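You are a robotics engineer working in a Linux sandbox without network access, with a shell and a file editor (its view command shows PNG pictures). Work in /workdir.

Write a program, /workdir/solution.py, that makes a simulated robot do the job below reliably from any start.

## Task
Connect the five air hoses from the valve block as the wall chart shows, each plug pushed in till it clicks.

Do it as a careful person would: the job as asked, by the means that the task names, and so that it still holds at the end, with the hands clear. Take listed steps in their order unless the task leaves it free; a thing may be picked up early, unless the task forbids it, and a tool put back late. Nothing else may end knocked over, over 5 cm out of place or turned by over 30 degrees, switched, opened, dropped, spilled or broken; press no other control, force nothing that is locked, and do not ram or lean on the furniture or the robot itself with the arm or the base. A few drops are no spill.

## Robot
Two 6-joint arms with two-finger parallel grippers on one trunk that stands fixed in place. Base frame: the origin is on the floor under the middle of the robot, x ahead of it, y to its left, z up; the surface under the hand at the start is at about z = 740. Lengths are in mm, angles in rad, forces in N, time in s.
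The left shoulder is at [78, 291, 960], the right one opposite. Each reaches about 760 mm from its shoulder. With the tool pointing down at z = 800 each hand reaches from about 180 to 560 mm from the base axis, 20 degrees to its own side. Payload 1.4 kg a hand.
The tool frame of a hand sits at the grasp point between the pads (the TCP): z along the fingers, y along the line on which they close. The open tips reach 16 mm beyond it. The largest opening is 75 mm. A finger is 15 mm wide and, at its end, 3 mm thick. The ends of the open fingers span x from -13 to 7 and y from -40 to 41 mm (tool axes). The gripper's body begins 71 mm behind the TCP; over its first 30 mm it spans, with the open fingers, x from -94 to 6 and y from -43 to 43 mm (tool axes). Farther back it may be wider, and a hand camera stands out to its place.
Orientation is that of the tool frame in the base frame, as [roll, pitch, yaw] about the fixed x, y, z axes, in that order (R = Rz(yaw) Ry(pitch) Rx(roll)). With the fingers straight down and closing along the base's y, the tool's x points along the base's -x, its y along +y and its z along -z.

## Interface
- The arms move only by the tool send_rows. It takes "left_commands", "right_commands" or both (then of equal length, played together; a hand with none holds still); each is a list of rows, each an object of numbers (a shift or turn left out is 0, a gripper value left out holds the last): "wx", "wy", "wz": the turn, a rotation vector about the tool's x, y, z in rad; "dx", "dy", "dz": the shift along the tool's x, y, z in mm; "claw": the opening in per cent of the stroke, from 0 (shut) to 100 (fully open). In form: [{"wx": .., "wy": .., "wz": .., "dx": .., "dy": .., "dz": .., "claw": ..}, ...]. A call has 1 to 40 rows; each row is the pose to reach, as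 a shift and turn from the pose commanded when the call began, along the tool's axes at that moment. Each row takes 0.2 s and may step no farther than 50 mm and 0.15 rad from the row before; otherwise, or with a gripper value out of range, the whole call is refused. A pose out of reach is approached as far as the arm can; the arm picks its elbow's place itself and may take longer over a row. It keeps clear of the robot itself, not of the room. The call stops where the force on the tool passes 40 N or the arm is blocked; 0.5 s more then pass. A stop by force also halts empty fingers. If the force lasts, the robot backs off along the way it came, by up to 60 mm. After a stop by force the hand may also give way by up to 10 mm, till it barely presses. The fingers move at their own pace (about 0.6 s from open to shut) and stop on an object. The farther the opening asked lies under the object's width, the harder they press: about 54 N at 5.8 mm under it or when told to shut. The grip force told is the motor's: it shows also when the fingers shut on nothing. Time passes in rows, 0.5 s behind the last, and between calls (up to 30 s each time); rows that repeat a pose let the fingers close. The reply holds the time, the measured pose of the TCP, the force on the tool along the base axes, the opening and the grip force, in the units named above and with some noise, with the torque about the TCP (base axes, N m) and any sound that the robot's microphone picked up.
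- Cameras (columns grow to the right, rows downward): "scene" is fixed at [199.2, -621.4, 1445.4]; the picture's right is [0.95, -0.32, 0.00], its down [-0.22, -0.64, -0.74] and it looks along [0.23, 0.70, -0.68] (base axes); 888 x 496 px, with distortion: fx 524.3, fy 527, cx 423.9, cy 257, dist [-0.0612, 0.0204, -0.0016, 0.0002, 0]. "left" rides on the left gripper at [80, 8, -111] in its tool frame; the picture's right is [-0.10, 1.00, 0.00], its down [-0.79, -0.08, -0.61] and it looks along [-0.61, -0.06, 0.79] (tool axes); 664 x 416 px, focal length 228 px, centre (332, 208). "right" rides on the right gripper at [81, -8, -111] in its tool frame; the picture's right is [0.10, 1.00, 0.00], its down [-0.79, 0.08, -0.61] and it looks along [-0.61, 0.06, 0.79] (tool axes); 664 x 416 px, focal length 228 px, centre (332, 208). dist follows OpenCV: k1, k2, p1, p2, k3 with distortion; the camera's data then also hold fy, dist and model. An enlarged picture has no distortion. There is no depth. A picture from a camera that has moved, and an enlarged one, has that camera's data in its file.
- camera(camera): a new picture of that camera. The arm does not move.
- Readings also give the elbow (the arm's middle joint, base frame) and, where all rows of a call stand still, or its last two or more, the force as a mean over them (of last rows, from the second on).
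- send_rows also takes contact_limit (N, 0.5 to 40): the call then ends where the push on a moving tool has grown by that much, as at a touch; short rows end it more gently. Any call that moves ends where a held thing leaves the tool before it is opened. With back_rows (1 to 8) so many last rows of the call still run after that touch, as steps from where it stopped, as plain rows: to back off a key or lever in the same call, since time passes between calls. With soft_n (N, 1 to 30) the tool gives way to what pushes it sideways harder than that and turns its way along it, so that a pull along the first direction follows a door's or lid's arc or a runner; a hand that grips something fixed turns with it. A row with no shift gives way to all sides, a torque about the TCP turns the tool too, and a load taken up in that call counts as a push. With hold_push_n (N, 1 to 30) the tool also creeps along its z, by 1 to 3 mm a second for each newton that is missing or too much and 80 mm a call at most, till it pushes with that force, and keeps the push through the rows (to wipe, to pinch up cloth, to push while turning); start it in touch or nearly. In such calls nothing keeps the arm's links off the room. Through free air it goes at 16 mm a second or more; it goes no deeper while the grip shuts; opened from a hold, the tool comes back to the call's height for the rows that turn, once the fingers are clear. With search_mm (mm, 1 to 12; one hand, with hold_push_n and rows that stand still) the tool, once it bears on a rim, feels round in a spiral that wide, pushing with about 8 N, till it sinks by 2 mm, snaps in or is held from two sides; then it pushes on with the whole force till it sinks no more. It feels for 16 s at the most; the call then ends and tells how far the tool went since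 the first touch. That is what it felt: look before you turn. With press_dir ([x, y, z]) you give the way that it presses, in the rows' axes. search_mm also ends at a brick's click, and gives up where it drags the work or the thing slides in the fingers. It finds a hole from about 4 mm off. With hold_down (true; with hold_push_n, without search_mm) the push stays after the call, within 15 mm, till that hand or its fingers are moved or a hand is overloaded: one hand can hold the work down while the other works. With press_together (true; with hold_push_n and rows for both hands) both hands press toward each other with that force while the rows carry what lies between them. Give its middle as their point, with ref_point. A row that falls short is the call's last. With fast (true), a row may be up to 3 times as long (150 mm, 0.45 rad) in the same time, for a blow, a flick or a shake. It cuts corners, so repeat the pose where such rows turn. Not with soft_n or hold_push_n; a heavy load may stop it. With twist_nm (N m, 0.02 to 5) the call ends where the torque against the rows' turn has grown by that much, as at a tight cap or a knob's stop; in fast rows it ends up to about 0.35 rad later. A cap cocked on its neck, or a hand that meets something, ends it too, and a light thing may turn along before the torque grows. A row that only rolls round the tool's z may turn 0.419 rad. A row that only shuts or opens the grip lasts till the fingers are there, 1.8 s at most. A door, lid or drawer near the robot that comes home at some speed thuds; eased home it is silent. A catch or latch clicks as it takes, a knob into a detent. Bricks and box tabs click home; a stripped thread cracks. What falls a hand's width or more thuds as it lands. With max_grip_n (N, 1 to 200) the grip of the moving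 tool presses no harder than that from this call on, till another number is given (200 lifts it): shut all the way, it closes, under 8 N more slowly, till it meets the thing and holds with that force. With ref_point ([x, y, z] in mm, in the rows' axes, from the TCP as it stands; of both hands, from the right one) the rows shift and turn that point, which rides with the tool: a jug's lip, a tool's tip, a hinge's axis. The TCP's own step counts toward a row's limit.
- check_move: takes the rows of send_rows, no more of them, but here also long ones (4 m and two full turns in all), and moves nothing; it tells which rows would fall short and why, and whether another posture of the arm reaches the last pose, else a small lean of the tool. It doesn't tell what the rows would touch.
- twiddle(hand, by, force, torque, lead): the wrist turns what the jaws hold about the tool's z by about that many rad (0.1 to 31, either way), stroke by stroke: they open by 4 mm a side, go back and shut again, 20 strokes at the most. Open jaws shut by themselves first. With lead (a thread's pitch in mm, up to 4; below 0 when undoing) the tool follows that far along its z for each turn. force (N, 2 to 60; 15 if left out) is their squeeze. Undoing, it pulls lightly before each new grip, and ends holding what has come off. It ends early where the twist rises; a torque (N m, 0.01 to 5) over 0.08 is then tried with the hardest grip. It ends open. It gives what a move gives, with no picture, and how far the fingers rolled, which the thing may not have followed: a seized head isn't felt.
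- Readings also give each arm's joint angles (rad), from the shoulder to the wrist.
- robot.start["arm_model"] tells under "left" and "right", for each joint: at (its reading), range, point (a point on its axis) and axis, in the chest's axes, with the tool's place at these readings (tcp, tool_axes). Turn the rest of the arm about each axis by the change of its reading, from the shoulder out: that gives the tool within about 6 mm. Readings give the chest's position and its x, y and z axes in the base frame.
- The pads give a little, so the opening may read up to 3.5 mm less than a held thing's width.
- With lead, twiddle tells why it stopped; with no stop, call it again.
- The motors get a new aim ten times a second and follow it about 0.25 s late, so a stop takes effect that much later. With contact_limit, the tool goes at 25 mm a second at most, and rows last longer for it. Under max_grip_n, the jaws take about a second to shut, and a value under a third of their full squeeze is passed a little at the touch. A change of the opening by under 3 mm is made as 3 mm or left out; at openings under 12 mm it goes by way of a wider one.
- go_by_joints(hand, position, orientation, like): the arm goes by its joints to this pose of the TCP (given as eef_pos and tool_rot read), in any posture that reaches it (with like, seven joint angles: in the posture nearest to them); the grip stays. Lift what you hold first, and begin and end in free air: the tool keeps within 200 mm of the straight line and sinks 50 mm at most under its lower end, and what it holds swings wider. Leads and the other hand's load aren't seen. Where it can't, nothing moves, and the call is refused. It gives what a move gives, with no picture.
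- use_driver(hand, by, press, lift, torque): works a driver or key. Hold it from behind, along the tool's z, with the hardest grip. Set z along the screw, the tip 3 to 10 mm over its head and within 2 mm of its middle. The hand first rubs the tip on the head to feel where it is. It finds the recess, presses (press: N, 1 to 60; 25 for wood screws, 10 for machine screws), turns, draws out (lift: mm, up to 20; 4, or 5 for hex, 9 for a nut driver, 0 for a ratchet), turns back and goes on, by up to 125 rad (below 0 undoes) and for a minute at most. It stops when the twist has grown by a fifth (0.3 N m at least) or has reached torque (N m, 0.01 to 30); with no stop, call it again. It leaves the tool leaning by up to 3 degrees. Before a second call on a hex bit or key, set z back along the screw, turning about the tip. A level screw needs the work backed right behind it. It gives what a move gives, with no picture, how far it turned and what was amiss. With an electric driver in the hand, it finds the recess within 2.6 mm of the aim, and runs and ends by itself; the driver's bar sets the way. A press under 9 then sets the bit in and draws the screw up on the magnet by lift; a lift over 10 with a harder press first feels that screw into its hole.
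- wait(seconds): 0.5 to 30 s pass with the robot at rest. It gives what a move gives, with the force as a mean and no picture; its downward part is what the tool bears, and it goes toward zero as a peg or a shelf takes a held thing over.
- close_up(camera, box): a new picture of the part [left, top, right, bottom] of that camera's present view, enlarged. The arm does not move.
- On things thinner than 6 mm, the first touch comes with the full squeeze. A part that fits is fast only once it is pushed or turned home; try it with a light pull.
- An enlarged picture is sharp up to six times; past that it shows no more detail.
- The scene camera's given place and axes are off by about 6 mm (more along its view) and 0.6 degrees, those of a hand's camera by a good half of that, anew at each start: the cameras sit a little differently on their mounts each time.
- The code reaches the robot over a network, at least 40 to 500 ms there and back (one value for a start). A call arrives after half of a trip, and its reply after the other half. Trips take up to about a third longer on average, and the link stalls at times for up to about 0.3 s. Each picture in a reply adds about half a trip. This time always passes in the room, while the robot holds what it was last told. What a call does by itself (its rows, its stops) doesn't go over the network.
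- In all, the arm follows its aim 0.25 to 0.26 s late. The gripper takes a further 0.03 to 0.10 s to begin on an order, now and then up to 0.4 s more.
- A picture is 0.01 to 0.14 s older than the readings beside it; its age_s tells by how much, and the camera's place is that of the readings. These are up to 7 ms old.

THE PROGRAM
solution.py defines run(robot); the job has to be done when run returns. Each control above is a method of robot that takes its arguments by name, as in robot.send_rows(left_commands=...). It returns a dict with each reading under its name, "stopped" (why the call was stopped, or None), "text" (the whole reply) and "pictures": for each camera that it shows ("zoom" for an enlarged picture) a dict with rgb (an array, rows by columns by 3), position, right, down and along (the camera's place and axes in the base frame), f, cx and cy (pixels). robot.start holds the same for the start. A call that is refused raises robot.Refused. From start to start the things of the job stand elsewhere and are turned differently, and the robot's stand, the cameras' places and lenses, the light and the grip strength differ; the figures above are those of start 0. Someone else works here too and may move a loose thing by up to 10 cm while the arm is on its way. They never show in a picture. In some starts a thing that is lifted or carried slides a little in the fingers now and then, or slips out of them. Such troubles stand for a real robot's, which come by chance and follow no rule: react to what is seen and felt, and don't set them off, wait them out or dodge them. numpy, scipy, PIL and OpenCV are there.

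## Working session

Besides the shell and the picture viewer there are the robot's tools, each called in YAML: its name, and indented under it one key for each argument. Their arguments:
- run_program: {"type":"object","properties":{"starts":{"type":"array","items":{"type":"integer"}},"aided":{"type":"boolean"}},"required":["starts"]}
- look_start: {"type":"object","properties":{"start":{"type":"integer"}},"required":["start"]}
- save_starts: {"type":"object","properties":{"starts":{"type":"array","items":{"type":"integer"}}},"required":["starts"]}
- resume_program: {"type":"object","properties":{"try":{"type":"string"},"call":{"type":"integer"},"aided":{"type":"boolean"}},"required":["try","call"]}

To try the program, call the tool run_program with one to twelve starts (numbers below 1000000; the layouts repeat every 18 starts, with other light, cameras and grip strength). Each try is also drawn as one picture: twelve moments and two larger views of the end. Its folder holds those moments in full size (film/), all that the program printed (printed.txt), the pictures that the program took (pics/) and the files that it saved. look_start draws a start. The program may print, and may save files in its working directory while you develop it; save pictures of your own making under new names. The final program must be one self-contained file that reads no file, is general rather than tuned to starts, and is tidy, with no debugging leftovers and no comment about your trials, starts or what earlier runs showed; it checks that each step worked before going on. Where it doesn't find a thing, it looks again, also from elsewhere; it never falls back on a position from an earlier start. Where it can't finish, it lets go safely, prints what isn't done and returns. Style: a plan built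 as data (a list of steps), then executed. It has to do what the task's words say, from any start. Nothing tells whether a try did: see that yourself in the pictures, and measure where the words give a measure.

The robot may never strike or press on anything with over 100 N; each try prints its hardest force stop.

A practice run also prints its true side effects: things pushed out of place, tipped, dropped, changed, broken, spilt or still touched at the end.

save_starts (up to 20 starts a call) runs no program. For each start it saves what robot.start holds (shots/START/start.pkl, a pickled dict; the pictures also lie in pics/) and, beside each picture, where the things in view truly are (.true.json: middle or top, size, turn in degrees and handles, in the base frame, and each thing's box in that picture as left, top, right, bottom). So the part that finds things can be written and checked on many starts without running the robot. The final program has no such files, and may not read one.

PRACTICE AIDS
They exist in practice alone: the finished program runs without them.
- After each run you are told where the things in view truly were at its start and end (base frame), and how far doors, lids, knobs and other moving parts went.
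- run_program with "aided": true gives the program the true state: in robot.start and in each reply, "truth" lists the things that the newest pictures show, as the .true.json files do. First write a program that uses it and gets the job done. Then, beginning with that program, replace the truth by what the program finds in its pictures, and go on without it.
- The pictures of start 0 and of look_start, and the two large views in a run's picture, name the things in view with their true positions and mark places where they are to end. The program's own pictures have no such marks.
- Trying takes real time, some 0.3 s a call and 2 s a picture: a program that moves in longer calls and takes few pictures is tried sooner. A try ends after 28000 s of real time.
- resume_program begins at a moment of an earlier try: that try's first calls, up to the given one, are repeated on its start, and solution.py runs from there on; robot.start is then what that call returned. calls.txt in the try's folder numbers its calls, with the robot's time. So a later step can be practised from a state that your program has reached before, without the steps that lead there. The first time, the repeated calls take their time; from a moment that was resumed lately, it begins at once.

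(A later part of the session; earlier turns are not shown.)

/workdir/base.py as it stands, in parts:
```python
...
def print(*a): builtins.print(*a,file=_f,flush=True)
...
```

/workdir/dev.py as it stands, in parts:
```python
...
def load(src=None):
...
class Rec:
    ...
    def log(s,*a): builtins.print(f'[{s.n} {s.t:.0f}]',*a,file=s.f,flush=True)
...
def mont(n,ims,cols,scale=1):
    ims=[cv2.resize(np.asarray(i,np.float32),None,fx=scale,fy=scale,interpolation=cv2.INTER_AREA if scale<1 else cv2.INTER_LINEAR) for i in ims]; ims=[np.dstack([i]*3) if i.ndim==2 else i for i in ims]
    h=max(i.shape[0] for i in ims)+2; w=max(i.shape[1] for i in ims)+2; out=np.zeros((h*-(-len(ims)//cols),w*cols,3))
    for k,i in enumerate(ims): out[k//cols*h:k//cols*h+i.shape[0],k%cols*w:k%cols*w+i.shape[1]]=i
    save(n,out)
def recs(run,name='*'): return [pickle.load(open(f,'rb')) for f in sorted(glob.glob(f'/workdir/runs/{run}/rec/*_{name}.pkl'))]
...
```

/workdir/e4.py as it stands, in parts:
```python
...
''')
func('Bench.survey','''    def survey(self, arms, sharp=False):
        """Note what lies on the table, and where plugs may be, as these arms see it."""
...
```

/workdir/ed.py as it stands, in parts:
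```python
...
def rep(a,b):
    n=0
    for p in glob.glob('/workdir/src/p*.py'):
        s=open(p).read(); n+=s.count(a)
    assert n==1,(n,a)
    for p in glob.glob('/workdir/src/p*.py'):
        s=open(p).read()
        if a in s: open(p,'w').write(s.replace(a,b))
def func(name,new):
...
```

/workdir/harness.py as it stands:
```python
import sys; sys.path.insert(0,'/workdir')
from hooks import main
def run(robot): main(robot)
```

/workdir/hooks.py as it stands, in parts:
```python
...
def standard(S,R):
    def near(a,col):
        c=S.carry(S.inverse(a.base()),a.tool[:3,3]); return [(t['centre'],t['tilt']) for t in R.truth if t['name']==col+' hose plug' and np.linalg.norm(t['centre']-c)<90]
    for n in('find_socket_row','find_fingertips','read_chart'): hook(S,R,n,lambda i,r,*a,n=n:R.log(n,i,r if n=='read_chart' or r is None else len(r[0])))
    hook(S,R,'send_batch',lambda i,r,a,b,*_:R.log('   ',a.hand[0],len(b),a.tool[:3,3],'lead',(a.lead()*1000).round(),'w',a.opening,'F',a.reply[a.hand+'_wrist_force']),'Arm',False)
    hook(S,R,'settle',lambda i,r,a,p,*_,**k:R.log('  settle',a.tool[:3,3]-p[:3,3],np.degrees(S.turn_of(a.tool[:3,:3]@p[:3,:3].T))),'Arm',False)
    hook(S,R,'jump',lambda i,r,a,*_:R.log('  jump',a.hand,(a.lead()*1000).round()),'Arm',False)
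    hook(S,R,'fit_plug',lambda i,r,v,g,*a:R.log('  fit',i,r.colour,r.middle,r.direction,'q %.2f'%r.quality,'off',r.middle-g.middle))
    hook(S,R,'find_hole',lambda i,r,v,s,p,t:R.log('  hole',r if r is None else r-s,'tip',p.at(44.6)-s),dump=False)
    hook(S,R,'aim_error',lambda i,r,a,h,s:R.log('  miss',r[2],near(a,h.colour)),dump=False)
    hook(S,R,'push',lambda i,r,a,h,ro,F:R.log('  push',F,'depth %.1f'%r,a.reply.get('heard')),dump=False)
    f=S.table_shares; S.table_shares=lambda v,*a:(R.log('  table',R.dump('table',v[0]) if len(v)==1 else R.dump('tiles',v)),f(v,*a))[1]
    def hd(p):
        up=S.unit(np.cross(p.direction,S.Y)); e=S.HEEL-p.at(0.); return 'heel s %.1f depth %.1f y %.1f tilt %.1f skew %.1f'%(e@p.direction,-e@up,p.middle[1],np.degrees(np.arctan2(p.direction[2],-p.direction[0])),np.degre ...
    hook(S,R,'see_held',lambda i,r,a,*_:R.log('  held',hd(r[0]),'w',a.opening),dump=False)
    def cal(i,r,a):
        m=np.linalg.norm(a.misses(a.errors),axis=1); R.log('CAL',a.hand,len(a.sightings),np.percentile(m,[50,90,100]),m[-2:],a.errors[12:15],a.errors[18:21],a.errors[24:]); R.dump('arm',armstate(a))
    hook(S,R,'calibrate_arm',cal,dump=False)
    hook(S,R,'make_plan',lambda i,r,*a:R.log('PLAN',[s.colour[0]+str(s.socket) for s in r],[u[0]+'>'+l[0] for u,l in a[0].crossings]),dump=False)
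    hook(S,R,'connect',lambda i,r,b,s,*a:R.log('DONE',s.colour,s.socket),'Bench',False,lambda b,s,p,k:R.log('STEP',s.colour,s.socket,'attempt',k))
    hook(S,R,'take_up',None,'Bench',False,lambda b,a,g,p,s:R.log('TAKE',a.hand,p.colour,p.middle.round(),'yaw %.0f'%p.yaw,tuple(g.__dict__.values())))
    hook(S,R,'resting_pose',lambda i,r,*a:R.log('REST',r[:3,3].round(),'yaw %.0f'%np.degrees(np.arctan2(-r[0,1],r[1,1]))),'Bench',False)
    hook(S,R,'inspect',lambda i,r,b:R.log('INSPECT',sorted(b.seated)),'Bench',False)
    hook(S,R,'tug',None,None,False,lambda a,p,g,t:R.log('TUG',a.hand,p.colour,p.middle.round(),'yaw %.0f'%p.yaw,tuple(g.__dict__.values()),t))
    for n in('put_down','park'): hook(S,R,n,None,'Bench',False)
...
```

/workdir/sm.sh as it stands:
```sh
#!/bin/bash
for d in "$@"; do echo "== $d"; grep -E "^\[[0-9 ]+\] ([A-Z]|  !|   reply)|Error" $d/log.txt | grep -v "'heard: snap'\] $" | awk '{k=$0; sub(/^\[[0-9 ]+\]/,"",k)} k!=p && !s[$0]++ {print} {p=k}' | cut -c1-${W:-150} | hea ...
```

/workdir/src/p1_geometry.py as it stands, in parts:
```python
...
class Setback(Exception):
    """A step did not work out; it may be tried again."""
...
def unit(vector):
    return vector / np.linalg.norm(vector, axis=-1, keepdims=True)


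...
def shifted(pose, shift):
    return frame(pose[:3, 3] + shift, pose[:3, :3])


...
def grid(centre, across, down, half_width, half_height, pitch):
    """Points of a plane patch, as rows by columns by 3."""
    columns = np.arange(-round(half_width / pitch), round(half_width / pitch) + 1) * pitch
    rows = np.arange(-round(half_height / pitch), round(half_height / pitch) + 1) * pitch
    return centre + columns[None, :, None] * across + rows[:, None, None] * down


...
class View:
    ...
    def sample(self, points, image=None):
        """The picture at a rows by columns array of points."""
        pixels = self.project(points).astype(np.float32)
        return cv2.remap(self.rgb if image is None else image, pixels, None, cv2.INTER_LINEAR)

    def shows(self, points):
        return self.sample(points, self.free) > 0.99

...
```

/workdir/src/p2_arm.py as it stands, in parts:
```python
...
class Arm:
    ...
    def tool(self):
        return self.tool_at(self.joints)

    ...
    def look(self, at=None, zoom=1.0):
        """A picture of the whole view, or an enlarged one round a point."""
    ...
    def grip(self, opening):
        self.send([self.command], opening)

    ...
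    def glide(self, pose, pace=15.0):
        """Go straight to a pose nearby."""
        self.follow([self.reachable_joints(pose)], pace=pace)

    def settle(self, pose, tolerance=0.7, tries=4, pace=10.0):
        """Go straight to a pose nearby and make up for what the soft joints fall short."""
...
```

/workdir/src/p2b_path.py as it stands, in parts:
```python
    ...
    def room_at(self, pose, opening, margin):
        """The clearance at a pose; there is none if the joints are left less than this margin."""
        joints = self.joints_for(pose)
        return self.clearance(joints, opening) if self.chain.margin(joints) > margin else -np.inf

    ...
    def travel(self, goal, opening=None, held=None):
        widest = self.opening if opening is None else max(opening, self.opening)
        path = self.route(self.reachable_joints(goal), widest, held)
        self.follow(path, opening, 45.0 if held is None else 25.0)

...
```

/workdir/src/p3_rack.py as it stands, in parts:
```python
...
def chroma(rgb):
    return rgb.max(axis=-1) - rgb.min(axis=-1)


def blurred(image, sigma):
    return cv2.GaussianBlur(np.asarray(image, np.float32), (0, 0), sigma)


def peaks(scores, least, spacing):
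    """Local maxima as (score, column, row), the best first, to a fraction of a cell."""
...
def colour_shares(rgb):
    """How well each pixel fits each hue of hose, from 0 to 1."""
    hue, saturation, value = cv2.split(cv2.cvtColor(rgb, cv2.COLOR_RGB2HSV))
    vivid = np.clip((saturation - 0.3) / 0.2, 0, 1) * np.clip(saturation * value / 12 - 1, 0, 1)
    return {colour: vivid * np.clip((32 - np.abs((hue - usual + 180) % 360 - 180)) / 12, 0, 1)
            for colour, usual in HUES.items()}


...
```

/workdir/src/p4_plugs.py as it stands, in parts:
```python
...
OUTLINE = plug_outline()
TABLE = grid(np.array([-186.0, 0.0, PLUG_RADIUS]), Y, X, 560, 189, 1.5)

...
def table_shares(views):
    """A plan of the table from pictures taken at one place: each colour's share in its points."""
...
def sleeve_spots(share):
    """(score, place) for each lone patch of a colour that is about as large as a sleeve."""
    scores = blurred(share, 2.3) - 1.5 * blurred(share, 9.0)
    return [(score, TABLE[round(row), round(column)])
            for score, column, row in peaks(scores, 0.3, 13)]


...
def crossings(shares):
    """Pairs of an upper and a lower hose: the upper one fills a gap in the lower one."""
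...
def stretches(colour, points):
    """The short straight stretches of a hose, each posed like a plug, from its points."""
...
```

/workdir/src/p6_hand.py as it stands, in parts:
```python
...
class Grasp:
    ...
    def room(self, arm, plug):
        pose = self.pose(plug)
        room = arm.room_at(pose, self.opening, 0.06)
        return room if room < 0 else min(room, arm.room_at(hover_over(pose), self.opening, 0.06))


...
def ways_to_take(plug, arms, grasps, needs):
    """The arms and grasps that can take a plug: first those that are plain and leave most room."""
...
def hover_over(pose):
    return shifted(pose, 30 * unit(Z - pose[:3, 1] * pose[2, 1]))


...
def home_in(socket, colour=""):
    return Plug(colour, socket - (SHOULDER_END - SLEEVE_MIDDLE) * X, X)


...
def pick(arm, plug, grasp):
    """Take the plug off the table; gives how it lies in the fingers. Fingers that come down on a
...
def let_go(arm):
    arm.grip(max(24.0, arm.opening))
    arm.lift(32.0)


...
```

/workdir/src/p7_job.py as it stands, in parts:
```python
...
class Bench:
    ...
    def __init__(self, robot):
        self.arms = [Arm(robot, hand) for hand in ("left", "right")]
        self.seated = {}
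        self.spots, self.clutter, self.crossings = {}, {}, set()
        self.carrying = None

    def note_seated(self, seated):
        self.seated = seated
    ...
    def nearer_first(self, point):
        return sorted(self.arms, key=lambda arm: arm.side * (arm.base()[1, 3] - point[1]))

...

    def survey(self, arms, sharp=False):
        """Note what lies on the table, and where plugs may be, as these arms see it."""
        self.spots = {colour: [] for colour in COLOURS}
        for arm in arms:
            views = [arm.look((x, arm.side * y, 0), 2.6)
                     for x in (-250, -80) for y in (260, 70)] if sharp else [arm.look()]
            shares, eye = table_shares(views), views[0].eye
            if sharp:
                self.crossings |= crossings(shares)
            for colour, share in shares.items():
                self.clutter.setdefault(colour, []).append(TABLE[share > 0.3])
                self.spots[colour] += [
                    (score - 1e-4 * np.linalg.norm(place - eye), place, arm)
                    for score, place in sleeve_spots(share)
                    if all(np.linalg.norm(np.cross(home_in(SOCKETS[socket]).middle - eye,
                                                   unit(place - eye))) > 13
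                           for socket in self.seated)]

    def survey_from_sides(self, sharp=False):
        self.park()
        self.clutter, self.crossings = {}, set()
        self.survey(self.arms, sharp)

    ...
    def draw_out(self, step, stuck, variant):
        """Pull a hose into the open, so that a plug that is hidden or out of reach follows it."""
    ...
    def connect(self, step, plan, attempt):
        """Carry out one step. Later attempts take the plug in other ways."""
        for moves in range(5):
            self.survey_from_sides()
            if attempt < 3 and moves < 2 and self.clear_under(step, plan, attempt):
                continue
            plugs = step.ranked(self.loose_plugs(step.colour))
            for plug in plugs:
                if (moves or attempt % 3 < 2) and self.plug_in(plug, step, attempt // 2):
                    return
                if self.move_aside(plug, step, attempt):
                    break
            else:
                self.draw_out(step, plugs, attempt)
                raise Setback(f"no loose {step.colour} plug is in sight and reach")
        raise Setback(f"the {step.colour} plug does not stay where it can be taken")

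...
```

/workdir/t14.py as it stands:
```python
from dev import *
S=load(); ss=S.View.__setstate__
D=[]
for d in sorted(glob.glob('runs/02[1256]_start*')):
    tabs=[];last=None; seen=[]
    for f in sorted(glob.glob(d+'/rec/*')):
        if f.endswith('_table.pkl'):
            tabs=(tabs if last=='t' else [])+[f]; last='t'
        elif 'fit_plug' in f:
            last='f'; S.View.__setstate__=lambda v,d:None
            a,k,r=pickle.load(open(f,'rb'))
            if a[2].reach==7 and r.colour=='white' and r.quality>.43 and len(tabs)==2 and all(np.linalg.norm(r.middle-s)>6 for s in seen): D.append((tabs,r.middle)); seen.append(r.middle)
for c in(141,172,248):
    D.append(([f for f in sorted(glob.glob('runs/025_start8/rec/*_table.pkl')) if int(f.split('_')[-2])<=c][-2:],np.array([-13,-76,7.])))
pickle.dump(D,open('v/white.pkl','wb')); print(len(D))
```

View /workdir/v/t.png

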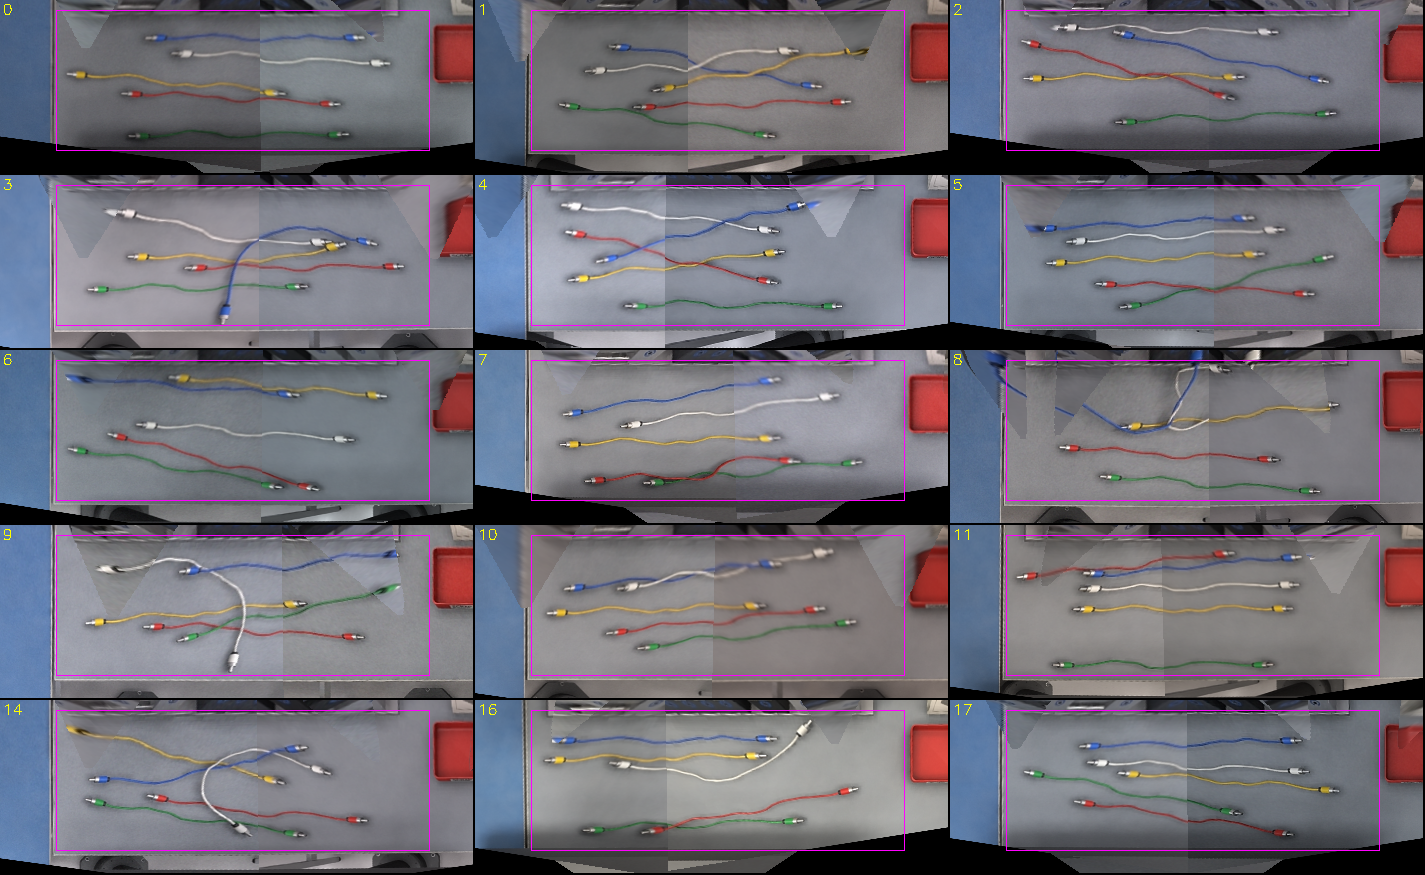

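```bash
cd /workdir && sed -e "s/r.colour=='white' and r.quality>.43/r.colour!='white' and r.quality>.4/; s/D.append((tabs,r.middle))/D.append((tabs,r.middle,r.colour))/; s/white.pkl/col.pkl/; /^for c in(141/,+1d" t14.py > t14b.py && python t14b.py && cat > t17.py <<'E'
from dev import *
S=load(); S.TABLE=T=S.grid(np.array([-150.0, -18.0, S.PLUG_RADIUS]), S.Y, S.X, 412.5, 156, 1.5)
def plan(v):
    shown=v.shows(T)&(S.unit(T-v.eye)[...,2]<-.45); return v.sample(T),shown
def scores(rgb,shown,colour,k1,k2,k3):
    rgb=np.where(shown[...,None],rgb,np.median(rgb[shown]))
    light=S.blurred(S.colour_shares(rgb)[colour],0.8); top=S.blurred(np.log(rgb.max(axis=-1)+10),0.8)
    def at(im,o): return cv2.warpAffine(im,np.array([[1,0,-o.real/1.5],[0,1,-o.imag/1.5]]),im.shape[::-1],borderMode=cv2.BORDER_REPLICATE)
    best=[]
    for w in np.exp(2j*np.pi*np.arange(16)/16):
        sides=[np.mean([at(light,w*(a+3j*s)) for a in(-5,0,5)],axis=0) for s in(-1,1)]
        fl=[np.mean([at(light,w*(a+10.5j*s)) for a in(-5,0,5)],axis=0) for s in(-1,1)]
        col=np.min([at(top,w*a) for a in(-11,-14,-17)],axis=0)
        sl=np.minimum(*sides)
        best.append(np.minimum(k1*(sl-np.maximum(*fl)),k3+k2*(top-col)))
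    return np.max(best,axis=0)*shown
R={}
for tabs,m,col in pickle.load(open('v/col.pkl','rb'))[::2]:
    vs=[pickle.load(open(f,'rb')) for f in tabs]; P=[plan(v) for v in vs]
    for key in['old',(.5,.5,.1),(.5,.5,.3)]:
        sp=[]
        for v,p in zip(vs,P):
            s=S.sleeve_spots(S.table_shares([v])[col]) if key=='old' else [(s,T[round(r),round(c)]) for s,c,r in S.peaks(scores(*p,col,*key),.1,13)]
            sp+=[(a-1e-4*np.linalg.norm(b-v.eye),np.linalg.norm(np.cross(m-v.eye,S.unit(b-v.eye)))<9) for a,b in s]
        sp.sort(reverse=True); k=[i for i,s in enumerate(sp) if s[1]]
        R.setdefault(key,[]).append((k[0],sp[k[0]][0],len(sp)) if k else (99,0,len(sp)))
for k,r in R.items(): r=np.array(r); print(k,np.bincount(np.minimum(r[:,0],12).astype(int)),r[-3:,0],np.sort(r[:,1])[:8],np.median(r[:,2]))
E
time python t17.py
```

```text
260
old [87 43] [0. 0. 1.] [0.45 0.47 0.47 0.48 0.48 0.48 0.48 0.49] 3.0
(0.5, 0.5, 0.1) [67 50 13] [0. 0. 1.] [0.24 0.24 0.27 0.27 0.29 0.3  0.3  0.3 ] 17.0
(0.5, 0.5, 0.3) [76 48  6] [0. 0. 1.] [0.24 0.24 0.3  0.31 0.33 0.34 0.36 0.36] 16.0
real	1m12.231s
user	1m39.058s
sys	0m13.697s
```

```bash
cd /workdir && cat ed.py res1.py rs.py; cat > /tmp/e.py <<'E'
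import sys; sys.path.insert(0,'/workdir')
from ed import *
rep("TABLE = grid(np.array([-186.0, 0.0, PLUG_RADIUS]), Y, X, 560, 189, 1.5)",
"""TABLE_PITCH = 1.5
TABLE = grid(np.array([-150.0, -18.0, PLUG_RADIUS]), Y, X, 412.5, 156, TABLE_PITCH)""")
func('table_shares','''def table_plan(views):
    """A plan of the table from pictures taken at one place, and which of its points they show."""
    rgb, shown = np.zeros(TABLE.shape, np.float32), np.zeros(TABLE.shape[:2], bool)
    for view in views:
        covered = view.shows(TABLE) & (unit(TABLE - view.eye)[..., 2] < -0.45)
        rgb[covered] = view.sample(TABLE)[covered]
        shown |= covered
    rgb[~shown] = np.median(rgb[shown]) if shown.any() else 0
    return rgb, shown


def table_shares(rgb, shown):
    """Each colour's share in the points of the table."""
    grey = rgb.min(axis=-1)
    table = cv2.medianBlur(grey.astype(np.uint8), 31).astype(np.float32) + 1
    white = np.clip((grey / table - 1.08) / 0.15, 0, 1) * (chroma(rgb) < 0.25 * grey)
    return {**colour_shares(rgb), "white": white * shown}
''')
func('sleeve_spots','''def white_sleeve_scores(rgb):
    """How much each place is like a sleeve that is brighter than its flanks, with a dark collar."""
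    def beside(image, offset):
        shift = np.c_[np.eye(2), np.array([offset.real, offset.imag]) / -TABLE_PITCH]
        return cv2.warpAffine(image, shift, image.shape[::-1], borderMode=cv2.BORDER_REPLICATE)

    def score(way):
        streak = np.mean([beside(whiteness, way * along) for along in (-5, 0, 5)], axis=0)
        sleeve = np.minimum(beside(streak, 3j * way), beside(streak, -3j * way))
        flanks = np.maximum(beside(streak, 10.5j * way), beside(streak, -10.5j * way))
        collar = np.min([beside(light, way * along) for along in (-11, -14, -17)], axis=0)
        return np.minimum(sleeve - flanks, 0.1 + (sleeve - collar) / 2)

    whiteness, light = (blurred(np.log(pick(rgb, axis=-1) + 10), 0.8) for pick in (np.min, np.max))
    return np.max([score(way) for way in np.exp(2j * np.pi * np.arange(16) / 16)], axis=0)


def sleeve_spots(rgb, shown):
    """For each colour, (score, place) of the patches that may be a plug's sleeve."""
    scores = {colour: blurred(share, 2.3) - 1.5 * blurred(share, 9.0)
              for colour, share in colour_shares(rgb).items()}
    scores["white"] = 1.8 * white_sleeve_scores(rgb) * shown
    return {colour: [(score, TABLE[round(row), round(column)])
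                     for score, column, row in peaks(scores[colour], 0.3, 13)]
            for colour in COLOURS}
'''.replace("pick(rgb","bound(rgb").replace("for pick in","for bound in").replace("    whiteness, light = (blurred(np.log(bound(rgb, axis=-1) + 10), 0.8) for bound in (np.min, np.max))","    whiteness, light = (blurred(np.log(grey + 10), 0.8) for grey in (rgb.min(-1), rgb.max(-1)))"))
func('Bench.survey','''    def survey(self, arms, sharp=False):
        """Note what lies on the table, and where plugs may be, as these arms see it."""
        self.spots = {colour: [] for colour in COLOURS}
        for arm in arms:
            views = [arm.look((x, arm.side * y, 0), 2.6)
                     for x in (-250, -80) for y in (260, 70)] if sharp else [arm.look()]
            plan, eye = table_plan(views), views[0].eye
            shares = table_shares(*plan)
            if sharp:
                self.crossings |= crossings(shares)
            for colour, spots in sleeve_spots(*plan).items():
                self.clutter.setdefault(colour, []).append(TABLE[shares[colour] > 0.3])
                self.spots[colour] += [
                    (score - 1e-4 * np.linalg.norm(place - eye), place, arm)
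                    for score, place in spots
                    if all(np.linalg.norm(np.cross(home_in(SOCKETS[socket]).middle - eye,
                                                   unit(place - eye))) > 13
                           for socket in self.seated)]
''')
func('tug','''def see_stretch(arm, stretch):
    """The stretch of a hose in the hand's view that is most like the one expected."""
    share = table_shares(*table_plan([arm.look(stretch.middle, 2)]))[stretch.colour]
    seen = stretches(stretch.colour, TABLE[share > 0.3])
    strays = [np.linalg.norm(other.middle - stretch.middle)
              + 40 * np.linalg.norm(np.cross(other.direction, stretch.direction)) for other in seen]
    if min(strays, default=np.inf) > 55:
        raise Setback(f"the {stretch.colour} hose is not where it seemed to be")
    best = seen[np.argmin(strays)]
    return replace(best, direction=np.sign(best.direction @ stretch.direction) * best.direction)


def tug(arm, stretch, grasp, target):
    """Take a hose by a stretch of it, and draw that toward the target for as long as it follows."""
    for _ in range(2):
        arm.travel(shifted(grasp.pose(stretch), 50 * Z), grasp.opening)
        stretch = see_stretch(arm, stretch)
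    if grasp.room(arm, stretch) < 1:
        raise Setback(f"the {stretch.colour} hose has to be taken elsewhere")
    arm.settle(hover_over(grasp.pose(stretch)), tolerance=2.0)
    arm.settle(shifted(grasp.pose(stretch), -2.0 * Z), tries=2, pace=4.0)
    try:
        arm.grip(0.0)
        if not 0.6 < arm.opening < 8:
            raise Setback(f"the fingers do not hold the {stretch.colour} hose, or not alone")
        way = target - stretch.middle
        for distance in np.arange(0, np.linalg.norm(way), 15.0):
            pose = shifted(grasp.pose(stretch), distance * unit(way) + 14 * Z)
            if arm.room_at(pose, 24.0, 0.04) < 1:
                break
            arm.glide(pose, pace=8.0)
            if np.linalg.norm(arm.tool[:2, 3] - pose[:2, 3]) > 20:
                arm.glide(shifted(pose, -20 * unit(way)))
                break
    finally:
        let_go(arm)
''')
E
python /tmp/e.py && sed -i "s/f=S.table_shares; S.table_shares=/f=S.table_plan; S.table_plan=/" hooks.py && python -c "
from dev import *
S=load(); v=recs('026_start8','table')[0]
t=time.time(); r=S.sleeve_spots(*S.table_plan([v])); print(time.time()-t,r['white'][:5],len(r['white']))"
```

```text
import glob
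def rep(a,b):
    n=0
    for p in glob.glob('/workdir/src/p*.py'):
        s=open(p).read(); n+=s.count(a)
    assert n==1,(n,a)
    for p in glob.glob('/workdir/src/p*.py'):
        s=open(p).read()
        if a in s: open(p,'w').write(s.replace(a,b))
def func(name,new):
    "replace a def/class by name (method names as Class.name)"
    import ast
    import dev
    src=dev.source(); body=ast.parse(src).body
    for part in name.split('.'):
        node=[n for n in body if getattr(n,'name',None)==part][0]; body=node.body
    first=min([node.lineno]+[d.lineno for d in node.decorator_list])
    old=''.join(src.splitlines(True)[first-1:node.end_lineno])
    if new.strip(): rep(old,new.strip('\n')+'\n')
    else: rep(('\n' if '.' in name else '\n\n')+old,'')
import sys; sys.path.insert(0,'/workdir')
from rs import *
def run(robot):
    S=load(); R=Rec(robot); standard(S,R)
    b=S.Bench.__new__(S.Bench); b.arms=[resume(S,R,'025_start8',246,h) for h in('left','right')]; b.carrying=None
    b.note_seated({3:'blue',0:'blue',6:'white'}); step=S.Step('white',8,6)
    try: b.persist(lambda k:b.connect(step,[step],k),6)
    except Exception as e: R.log('EXC',traceback.format_exc()); print('EXC',repr(e))
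from hooks import *
import re
def resume(S,R,run,call,hand='left'):
    "rebuild an arm as it was after that call"
    st=[s for s in recs(run,'arm') if s['hand']==hand][-1]; a=mkarm(st); a.robot=R; a.take(R.start); lead=np.zeros(6)
    for l in open(f'/workdir/runs/{run}/log.txt'):
        m=re.match(r'\[(\d+) \d+\]\s+'+hand[0]+r' \d+ .*lead \[(.*?)\]',l)
        if m and int(m[1])<=call: lead=np.array(m[2].split(),float)/1000
    a.command=a.chain.pose(a.joints+lead); return a
0.10201644897460938 [(np.float32(1.109717), array([-10.5 , -96.  ,   6.65])), (np.float32(0.8564093), array([ -6.  , -67.5 ,   6.65])), (np.float32(0.5514527), array([ -9.  , -30.  ,   6.65])), (np.float32(0.5029671), array([-114.  ,   30.  ,    6.65])), (np.float32(0.49386033), array([ -15.  , -139.5 ,    6.65]))] 13
```

```bash
cd /workdir && cp res1.py solution.py
```

```text
(no output)
```

resume_program:
  try: "025_start8"
  call: 246

```text
start 8: the program ran to its end; ended at 520 s after 105 calls; force stops 0; side effects: none; picture: runs/027_start8/film.png
truly, at the start (base frame, mm): yellow air hose middle [434.0, -44.0, 743.0]; yellow hose plug middle [408.0, 180.0, 747.0], turned -175.0 degrees; yellow hose plug middle [454.0, -268.0, 747.0], turned 4.0 degrees; blue air hose middle [482.0, 116.0, 744.0]; blue hose plug middle [508.0, 338.0, 747.0], turned -11.0 degrees; blue hose plug middle [460.0, -106.0, 747.0], turned 168.0 degrees; green air hose middle [285.0, -1.0, 743.0]; green hose plug middle [300.0, 224.0, 747.0], turned 176.0 degrees; green hose plug middle [266.0, -226.0, 747.0], turned -4.0 degrees; red air hose middle [352.0, 88.0, 743.0]; red hose plug middle [363.0, 313.0, 747.0], turned 177.0 degrees; red hose plug middle [337.0, -137.0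, 747.0], turned -3.0 degrees; white air hose middle [459.0, 14.0, 746.0]; white hose plug middle [380.0, 187.0, 750.0], turned 77.0 degrees; white hose plug middle [432.0, -202.0, 747.0], turned 171.0 degrees
truly, at the end (base frame, mm): yellow air hose middle [434.0, -43.0, 743.0]; yellow hose plug middle [410.0, 181.0, 747.0], turned -173.0 degrees; yellow hose plug middle [454.0, -268.0, 747.0], turned 4.0 degrees; blue air hose middle [442.0, 204.0, 761.0]; blue hose plug middle [535.0, 350.0, 782.0], turned -90.0 degrees; blue hose plug middle [535.0, 86.0, 782.0], turned -92.0 degrees; green air hose middle [285.0, -1.0, 743.0]; green hose plug middle [300.0, 224.0, 747.0], turned 176.0 degrees; green hose plug middle [266.0, -226.0, 747.0], turned -4.0 degrees; red air hose middle [352.0, 88.0, 743.0]; red hose plug middle [363.0, 313.0, 747.0], turned 177.0 degrees; red hose plug middle [337.0, -137.0, 747.0], turned -3.0 degrees; white air hose middle [473.0, 47.0, 755.0]; white hose plug middle [535.0, -22.0, 782.0], turned -73.0 degrees; white hose plug middle [536.0, -32.0, 747.0], turned 171.0 degrees; copper nozzle middle [425.0, -640.0, 875.0], turned -90.0 degrees
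EXC Setback('the white hose is not where it seemed to be')
```

```bash
cd /workdir && ./sm.sh runs/027_start8; grep -E " fit " runs/027_start8/log.txt | head -5;  grep -A24 -m1 TUG runs/027_start8/log.txt | cut -c1-170; ls runs/027_start8/film
```

```text
== runs/027_start8
[0 363] STEP white 8 attempt 0
[11 363] TUG left white [-80. -18.   7.] yaw -170 (15, 0, 0, True) [-220.    -45.12    6.65]
[25 395]   ! connect Setback no loose white plug is in sight and reach 
[26 399] STEP white 8 attempt 1
[37 399] TUG right white [-88. -83.   7.] yaw 132 (15, 0, 0, True) [-220.    -77.69    6.65]
[48 426]   ! tug Setback the fingers do not hold the white hose, or not alone 
[48 426]   ! connect Setback the fingers do not hold the white hose, or not alone 
[49 430] STEP white 8 attempt 2
[60 430] TUG right white [ -59. -113.    7.] yaw 132 (0, 0, 0, False) [-220.    -92.54    6.65]
[62 446]   ! tug Setback the white hose is not where it seemed to be 
[62 446]   ! connect Setback the white hose is not where it seemed to be 
[63 452] STEP white 8 attempt 3
[74 452] TUG right white [ -58. -115.    7.] yaw 132 (0, 0, 0, False) [-220.    -93.59    6.65]
[76 468]   ! tug Setback the white hose is not where it seemed to be 
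[76 468]   ! connect Setback the white hose is not where it seemed to be 
[77 475] STEP white 8 attempt 4
[88 475] TUG right white [ -46. -126.    7.] yaw 144 (0, 0, 0, False) [-220.    -98.88    6.65]
[90 491]   ! tug Setback the white hose is not where it seemed to be 
[90 491]   ! connect Setback the white hose is not where it seemed to be 
[91 497] STEP white 8 attempt 5
[102 497] TUG right white [ -55. -118.    7.] yaw 134 (0, 0, 0, False) [-220.    -95.07    6.65]
[104 513]   ! tug Setback the white hose is not where it seemed to be 
[104 513]   ! connect Setback the white hose is not where it seemed to be 
[105 520] EXC Traceback (most recent call last):
[3 363]   fit 3 white [-12.54 -68.45   6.84] [-0.12 -0.99 -0.03] q 0.63 off [-2.04 -6.95  0.19]
[29 399]   fit 10 white [-12.73 -68.36   6.58] [-0.13 -0.99 -0.03] q 0.62 off [-2.23 -6.86 -0.07]
[52 430]   fit 17 white [-10.73 -67.55   6.85] [-0.13 -0.99 -0.04] q 0.63 off [-1.73 -6.05  0.2 ]
[66 452]   fit 23 white [-11.29 -69.45   7.11] [-0.12 -0.99 -0.03] q 0.63 off [-0.79 -6.45  0.46]
[80 475]   fit 29 white [-10.19 -69.52   6.95] [-0.12 -0.99 -0.03] q 0.64 off [-1.19 -6.52  0.3 ]
[11 363] TUG left white [-80. -18.   7.] yaw -170 (15, 0, 0, True) [-220.    -45.12    6.65]
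[12 379]     l 15 [-86.94 -17.26  68.58] lead [  3.   3.   1. -11.   7.   8.] w 21.0 F [-1.2, 1.4, 0.2]
[13 379]   table 6
[14 381]     l 7 [-94.13 -46.92  71.07] lead [ 2.  6.  6. -9. -8. -7.] w 21.0 F [0.6, -0.6, 0.9]
[15 381]   table 7
[16 383]     l 3 [-97.23 -49.1   46.42] lead [ 2.  6.  4. -8. -4. -4.] w 21.0 F [3.8, -2.2, -0.5]
[16 383]   settle [-0.54  0.33 -0.59] [-0.05  0.18 -0.19]
[17 385]     l 8 [-96.25 -49.99  17.49] lead [  4.   8.  10. -16.   1.   1.] w 21.0 F [-0.4, 0.7, 3.7]
[18 386]     l 1 [-97.1  -50.24  17.32] lead [  0.  17.   3. -12.  -3.   2.] w 21.0 F [-5.4, 5.1, 3.4]
[18 386]   settle [-0.41 -0.81  2.31] [ 0.   -0.41 -0.19]
[19 387]     l 1 [-95.81 -50.85  17.5 ] lead [ 1. 18. -0. -3. -1.  4.] w 1.5 F [-1.2, 0.9, 2.5]
[20 389]     l 3 [-96.03 -49.24  25.39] lead [ -0. -10.  -6.  17.  -3.   3.] w 1.5 F [0.2, 0.3, -2.7]
[21 390]     l 2 [-97.93 -51.03  30.8 ] lead [ 10.  -7.   8.  45. -13.   6.] w 1.5 F [9.6, -4.7, -3.5]
[22 391]     l 2 [-99.18 -52.91  34.29] lead [ 19.  -9.  19.  80. -30.   7.] w 1.5 F [8.7, -3.6, -2.1]
[23 392]     l 2 [-97.26 -50.53  32.83] lead [  2.   5.  -5.  38. -21.   2.] w 1.5 F [-6.6, 5.6, 0.5]
[24 393]     l 1 [-103.62  -48.22   32.55] lead [ 2.  4. -2.  8. -8.  2.] w 24.4 F [-1.5, 0.8, -0.2]
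[25 395]     l 4 [-104.92  -46.15   59.45] lead [  2. -10.  -2.  -1.   2.   1.] w 24.4 F [-2.2, 1.5, -1.7]
[25 395]   ! connect Setback no loose white plug is in sight and reach 
[26 399]     l 16 [-242.24  388.43  228.01] lead [-4.  2.  4. -2. -6. -2.] w 24.4 F [-5.1, -2.4, -3.2]
[26 399] STEP white 8 attempt 1
[27 399]   table 8
[28 399]   table 9
[29 399]   fit 10 white [-12.73 -68.36   6.58] [-0.13 -0.99 -0.03] q 0.62 off [-2.23 -6.86 -0.07]
[33 399]   table 11
[37 399]   table 12
00_359s.png
01_379s.png
02_379s.png
03_399s.png
04_421s.png
05_421s.png
06_446s.png
07_446s.png
08_475s.png
09_504s.png
10_504s.png
11_520s.png
```

```bash
cd /workdir && cat > t18.py <<'E'
from dev import *
from scipy.sparse.csgraph import shortest_path
S=load(); T=S.TABLE
def lengths_along(points, source):
    nodes = np.vstack([source, points])
    gaps = np.linalg.norm(nodes[:, None] - nodes, axis=-1)
    return shortest_path(gaps + 6*np.maximum(gaps - 8, 0), indices=0)[1:]
ims=[]
for views in recs('027_start8','tiles')[:4]:
    rgb,sh=S.table_plan(views); share=S.table_shares(rgb,sh)['white']; pts=T[share>.3]
    im=cv2.resize(rgb[::-1,::-1],None,fx=3,fy=3).clip(0,255).astype(np.uint8); P=lambda p:(int((T[0,-1,1]-p[1])*2),int((T[-1,0,0]-p[0])*2))
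    st=S.stretches('white',pts); nodes=np.vstack([[s.middle for s in st],pts[::4]]); L=lengths_along(nodes,np.array([-10,-50,7.]))
    for k,(s,l) in enumerate(zip(st,L)):
        cv2.circle(im,P(s.middle),2,(255,0,255))
        if k%4==0: cv2.putText(im,'%.0f'%l,P(s.middle),0,.4,(255,0,0))
    ims.append(im[:400,500:1200])
mont('v/t.png',ims,2)
E
python t18.py
```

```text
(no output)
```

View /workdir/v/t.png

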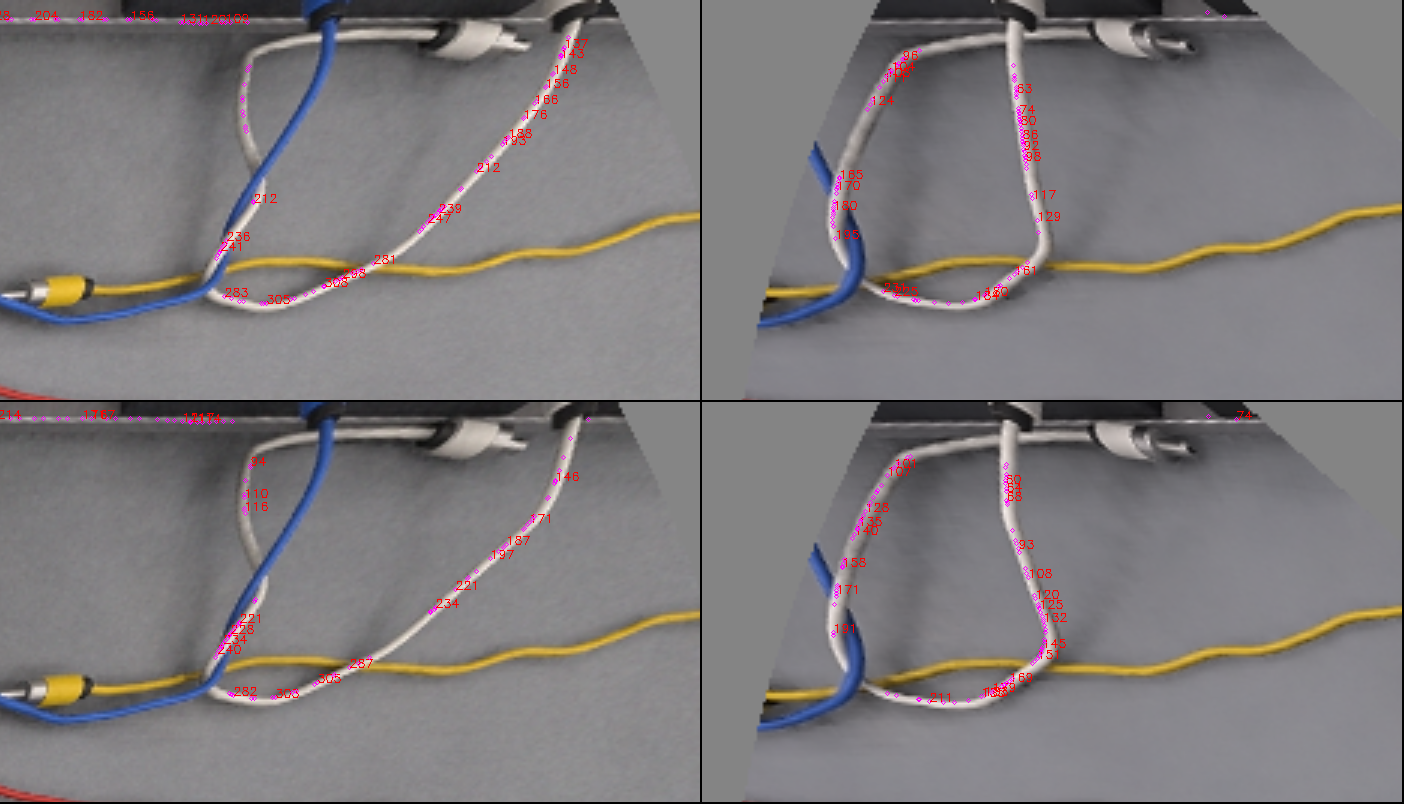

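```bash
cd /workdir && cat > /tmp/e.py <<'E'
import sys; sys.path.insert(0,'/workdir')
from ed import *
func('Bench.draw_out','''    def draw_out(self, step, stuck):
        """Pull a hose into the open, so that a plug that is hidden or out of reach follows it. The
        hose is taken near that plug, away from other hoses, and each time at a new place."""
        self.survey_from_sides(sharp=True)
        seen = stretches(step.colour, np.vstack(self.clutter[step.colour]))
        if not seen:
            raise Setback(f"the {step.colour} hose is not to be seen")
        middles, anchor = np.array([stretch.middle for stretch in seen]), SOCKETS[step.mate]
        costs = (np.linalg.norm(middles - stuck[0].at(-80.0), axis=1) if stuck
                 else -np.linalg.norm(middles - anchor, axis=1))
        costs += 8 * np.maximum(0.0, 12 - self.gaps(seen))
        for place in self.tugged:
            costs += 4 * np.maximum(0.0, 50 - np.linalg.norm(middles - place, axis=1))
        for index in np.argsort(costs):
            arms = self.nearer_first(middles[index])
            for arm, grasp in ways_to_take(seen[index], arms, HOSE_GRASPS, (6.0,)):
                self.tugged.append(middles[index])
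                target = np.array([-220.0, (anchor[1] + middles[index, 1]) / 2, PLUG_RADIUS])
                return tug(arm, seen[index], grasp, target)
        raise Setback(f"no part of the {step.colour} hose is in reach")
''')
rep("self.draw_out(step, plugs, attempt)","self.draw_out(step, plugs)")
rep("        self.carrying = None\n\n    def note_seated","        self.carrying, self.tugged = None, []\n\n    def note_seated")
E
python /tmp/e.py; sed -i 's/b.carrying=None/b.carrying=None; b.tugged=[]/' res1.py; cp res1.py solution.py
```

```text
(no output)
```

resume_program:
  try: "025_start8"
  call: 246

```text
start 8: the program ran to its end; ended at 561 s after 140 calls; force stops 0; side effects: none; picture: runs/028_start8/film.png
truly, at the start (base frame, mm): yellow air hose middle [434.0, -44.0, 743.0]; yellow hose plug middle [408.0, 180.0, 747.0], turned -175.0 degrees; yellow hose plug middle [454.0, -268.0, 747.0], turned 4.0 degrees; blue air hose middle [482.0, 116.0, 744.0]; blue hose plug middle [508.0, 338.0, 747.0], turned -11.0 degrees; blue hose plug middle [460.0, -106.0, 747.0], turned 168.0 degrees; green air hose middle [285.0, -1.0, 743.0]; green hose plug middle [300.0, 224.0, 747.0], turned 176.0 degrees; green hose plug middle [266.0, -226.0, 747.0], turned -4.0 degrees; red air hose middle [352.0, 88.0, 743.0]; red hose plug middle [363.0, 313.0, 747.0], turned 177.0 degrees; red hose plug middle [337.0, -137.0, 747.0], turned -3.0 degrees; white air hose middle [459.0, 14.0, 746.0]; white hose plug middle [380.0, 187.0, 750.0], turned 77.0 degrees; white hose plug middle [432.0, -202.0, 747.0], turned 171.0 degrees
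truly, at the end (base frame, mm): yellow air hose middle [434.0, -43.0, 743.0]; yellow hose plug middle [410.0, 181.0, 747.0], turned -174.0 degrees; yellow hose plug middle [454.0, -268.0, 747.0], turned 4.0 degrees; blue air hose middle [444.0, 198.0, 766.0]; blue hose plug middle [535.0, 350.0, 782.0], turned -90.0 degrees; blue hose plug middle [535.0, 86.0, 782.0], turned -91.0 degrees; green air hose middle [285.0, -1.0, 743.0]; green hose plug middle [300.0, 224.0, 747.0], turned 176.0 degrees; green hose plug middle [266.0, -226.0, 747.0], turned -4.0 degrees; red air hose middle [352.0, 88.0, 743.0]; red hose plug middle [363.0, 313.0, 747.0], turned 177.0 degrees; red hose plug middle [337.0, -137.0, 747.0], turned -3.0 degrees; white air hose middle [446.0, 36.0, 761.0]; white hose plug middle [535.0, -21.0, 782.0], turned -98.0 degrees; white hose plug middle [527.0, -28.0, 749.0], turned 173.0 degrees; copper nozzle middle [425.0, -640.0, 875.0], turned -90.0 degrees
EXC Setback('no loose white plug is in sight and reach')
```

```bash
cd /workdir && ./sm.sh runs/028_start8; grep -A30 -m1 TUG runs/028_start8/log.txt | cut -c1-170
```

```text
== runs/028_start8
[0 363] STEP white 8 attempt 0
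[11 363] TUG left white [-76. -18.   7.] yaw -171 (30, 0, 0, True) [-220.    -44.83    6.65]
[25 397]   ! connect Setback no loose white plug is in sight and reach 
[26 401] STEP white 8 attempt 1
[37 401] TUG left white [-48.  62.   7.] yaw 152 (30, 0, 0, True) [-220.     -4.96    6.65]
[41 418]   ! tug Setback the white hose has to be taken elsewhere 
[41 418]   ! connect Setback the white hose has to be taken elsewhere 
[42 422] STEP white 8 attempt 2
[53 422] TUG right white [-87. -82.   7.] yaw 132 (15, 0, 0, True) [-220.    -77.03    6.65]
[69 456]   ! connect Setback no loose white plug is in sight and reach 
[70 460] STEP white 8 attempt 3
[81 460] TUG right white [ -51. -116.    7.] yaw 131 (0, 0, 0, False) [-220.    -94.16    6.65]
[83 478]   ! tug Setback the white hose is not where it seemed to be 
[83 478]   ! connect Setback the white hose is not where it seemed to be 
[84 485] STEP white 8 attempt 4
[95 485] TUG left white [-143.   18.    7.] yaw -86 (15, 0, 0, False) [-220.    -26.96    6.65]
[112 518]   ! connect Setback no loose white plug is in sight and reach 
[113 521] STEP white 8 attempt 5
[124 521] TUG right white [-168.  -15.    7.] yaw 127 (15, 0, 0, False) [-220.    -43.59    6.65]
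[139 557]   ! connect Setback no loose white plug is in sight and reach 
[140 560] EXC Traceback (most recent call last):
[11 363] TUG left white [-76. -18.   7.] yaw -171 (30, 0, 0, True) [-220.    -44.83    6.65]
[12 381]     l 15 [-87.67 -17.59  67.18] lead [ 3.  5. -5. -5.  6.  1.] w 21.0 F [-1.3, 2.5, 2.0]
[13 381]   table 6
[14 383]     l 6 [-89.24 -48.51  70.18] lead [  3.   2.  10. -12.  -1.  -3.] w 21.0 F [0.4, 0.1, 2.0]
[15 383]   table 7
[16 385]     l 3 [-90.36 -51.77  47.44] lead [ 1.  7.  4. -6. -3. -4.] w 21.0 F [1.2, -0.7, 0.7]
[16 385]   settle [-0.68 -0.19  0.58] [-0.06 -0.21 -0.03]
[17 387]     l 9 [-89.96 -51.48  17.19] lead [ 0. 15. -1. -6. -3. -1.] w 21.0 F [-0.8, 0.8, 3.8]
[18 388]     l 1 [-89.89 -51.17  16.88] lead [  0.  20.   0. -14.  -4.  -0.] w 21.0 F [-3.6, 3.1, 3.3]
[18 388]   settle [-0.21  0.41  2.03] [ 0.15  0.04 -0.02]
[19 389]     l 1 [-89.48 -51.66  17.14] lead [ -0.  20.  -0. -11.  -5.   1.] w 1.3 F [-2.6, 2.2, 2.7]
[20 391]     l 3 [-90.   -50.91  25.49] lead [ -0. -14.   3.   4.  -1.   3.] w 1.3 F [0.4, -0.1, -2.3]
[21 392]     l 2 [-91.8  -52.81  32.85] lead [ 10. -14.  21.  27. -10.   4.] w 1.3 F [5.3, -1.9, -2.2]
[22 393]     l 2 [-92.42 -54.15  37.67] lead [ 20. -17.  27.  76. -30.   5.] w 1.3 F [8.1, -3.4, -3.9]
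[23 394]     l 2 [-90.66 -52.04  35.49] lead [  4.   2.   4.  25. -17.  -1.] w 1.3 F [-3.4, 3.0, -0.5]
[24 395]     l 1 [-96.24 -51.23  33.17] lead [ 2.  2.  2.  8. -5.  1.] w 24.4 F [1.9, -1.2, -1.2]
[25 397]     l 4 [-97.87 -49.21  59.9 ] lead [ 1. -8. -6.  3.  2.  1.] w 24.4 F [1.0, -0.7, -0.8]
[25 397]   ! connect Setback no loose white plug is in sight and reach 
[26 401]     l 16 [-242.63  388.22  227.41] lead [-4.  4. -1.  2. -6. -4.] w 24.4 F [-4.5, -3.9, -1.2]
[26 401] STEP white 8 attempt 1
[27 401]   table 8
[28 401]   table 9
[29 401]   fit 10 white [-12.67 -68.31   6.52] [-0.12 -0.99 -0.04] q 0.62 off [-2.17 -6.81 -0.13]
[33 401]   table 11
[37 401]   table 12
[37 401] TUG left white [-48.  62.   7.] yaw 152 (30, 0, 0, True) [-220.     -4.96    6.65]
[38 416]     l 13 [-58.36  69.06  68.13] lead [  1.   6.  -1. -15.  -5.   3.] w 21.2 F [-2.1, 0.9, 0.3]
[39 416]   table 13
[40 418]     l 6 [-31.32  33.11  67.11] lead [ -0.   9. -13.   2.  -0.  -2.] w 21.2 F [-7.5, 3.3, 2.1]
[41 418]   table 14
[41 418]   ! tug Setback the white hose has to be taken elsewhere 
```

```bash
cd /workdir && cp harness.py solution.py && df -h . | tail -1 && du -sh runs
```

```text
/dev/vda        252G  5.5G   76G   7% /
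3.9G	runs
```

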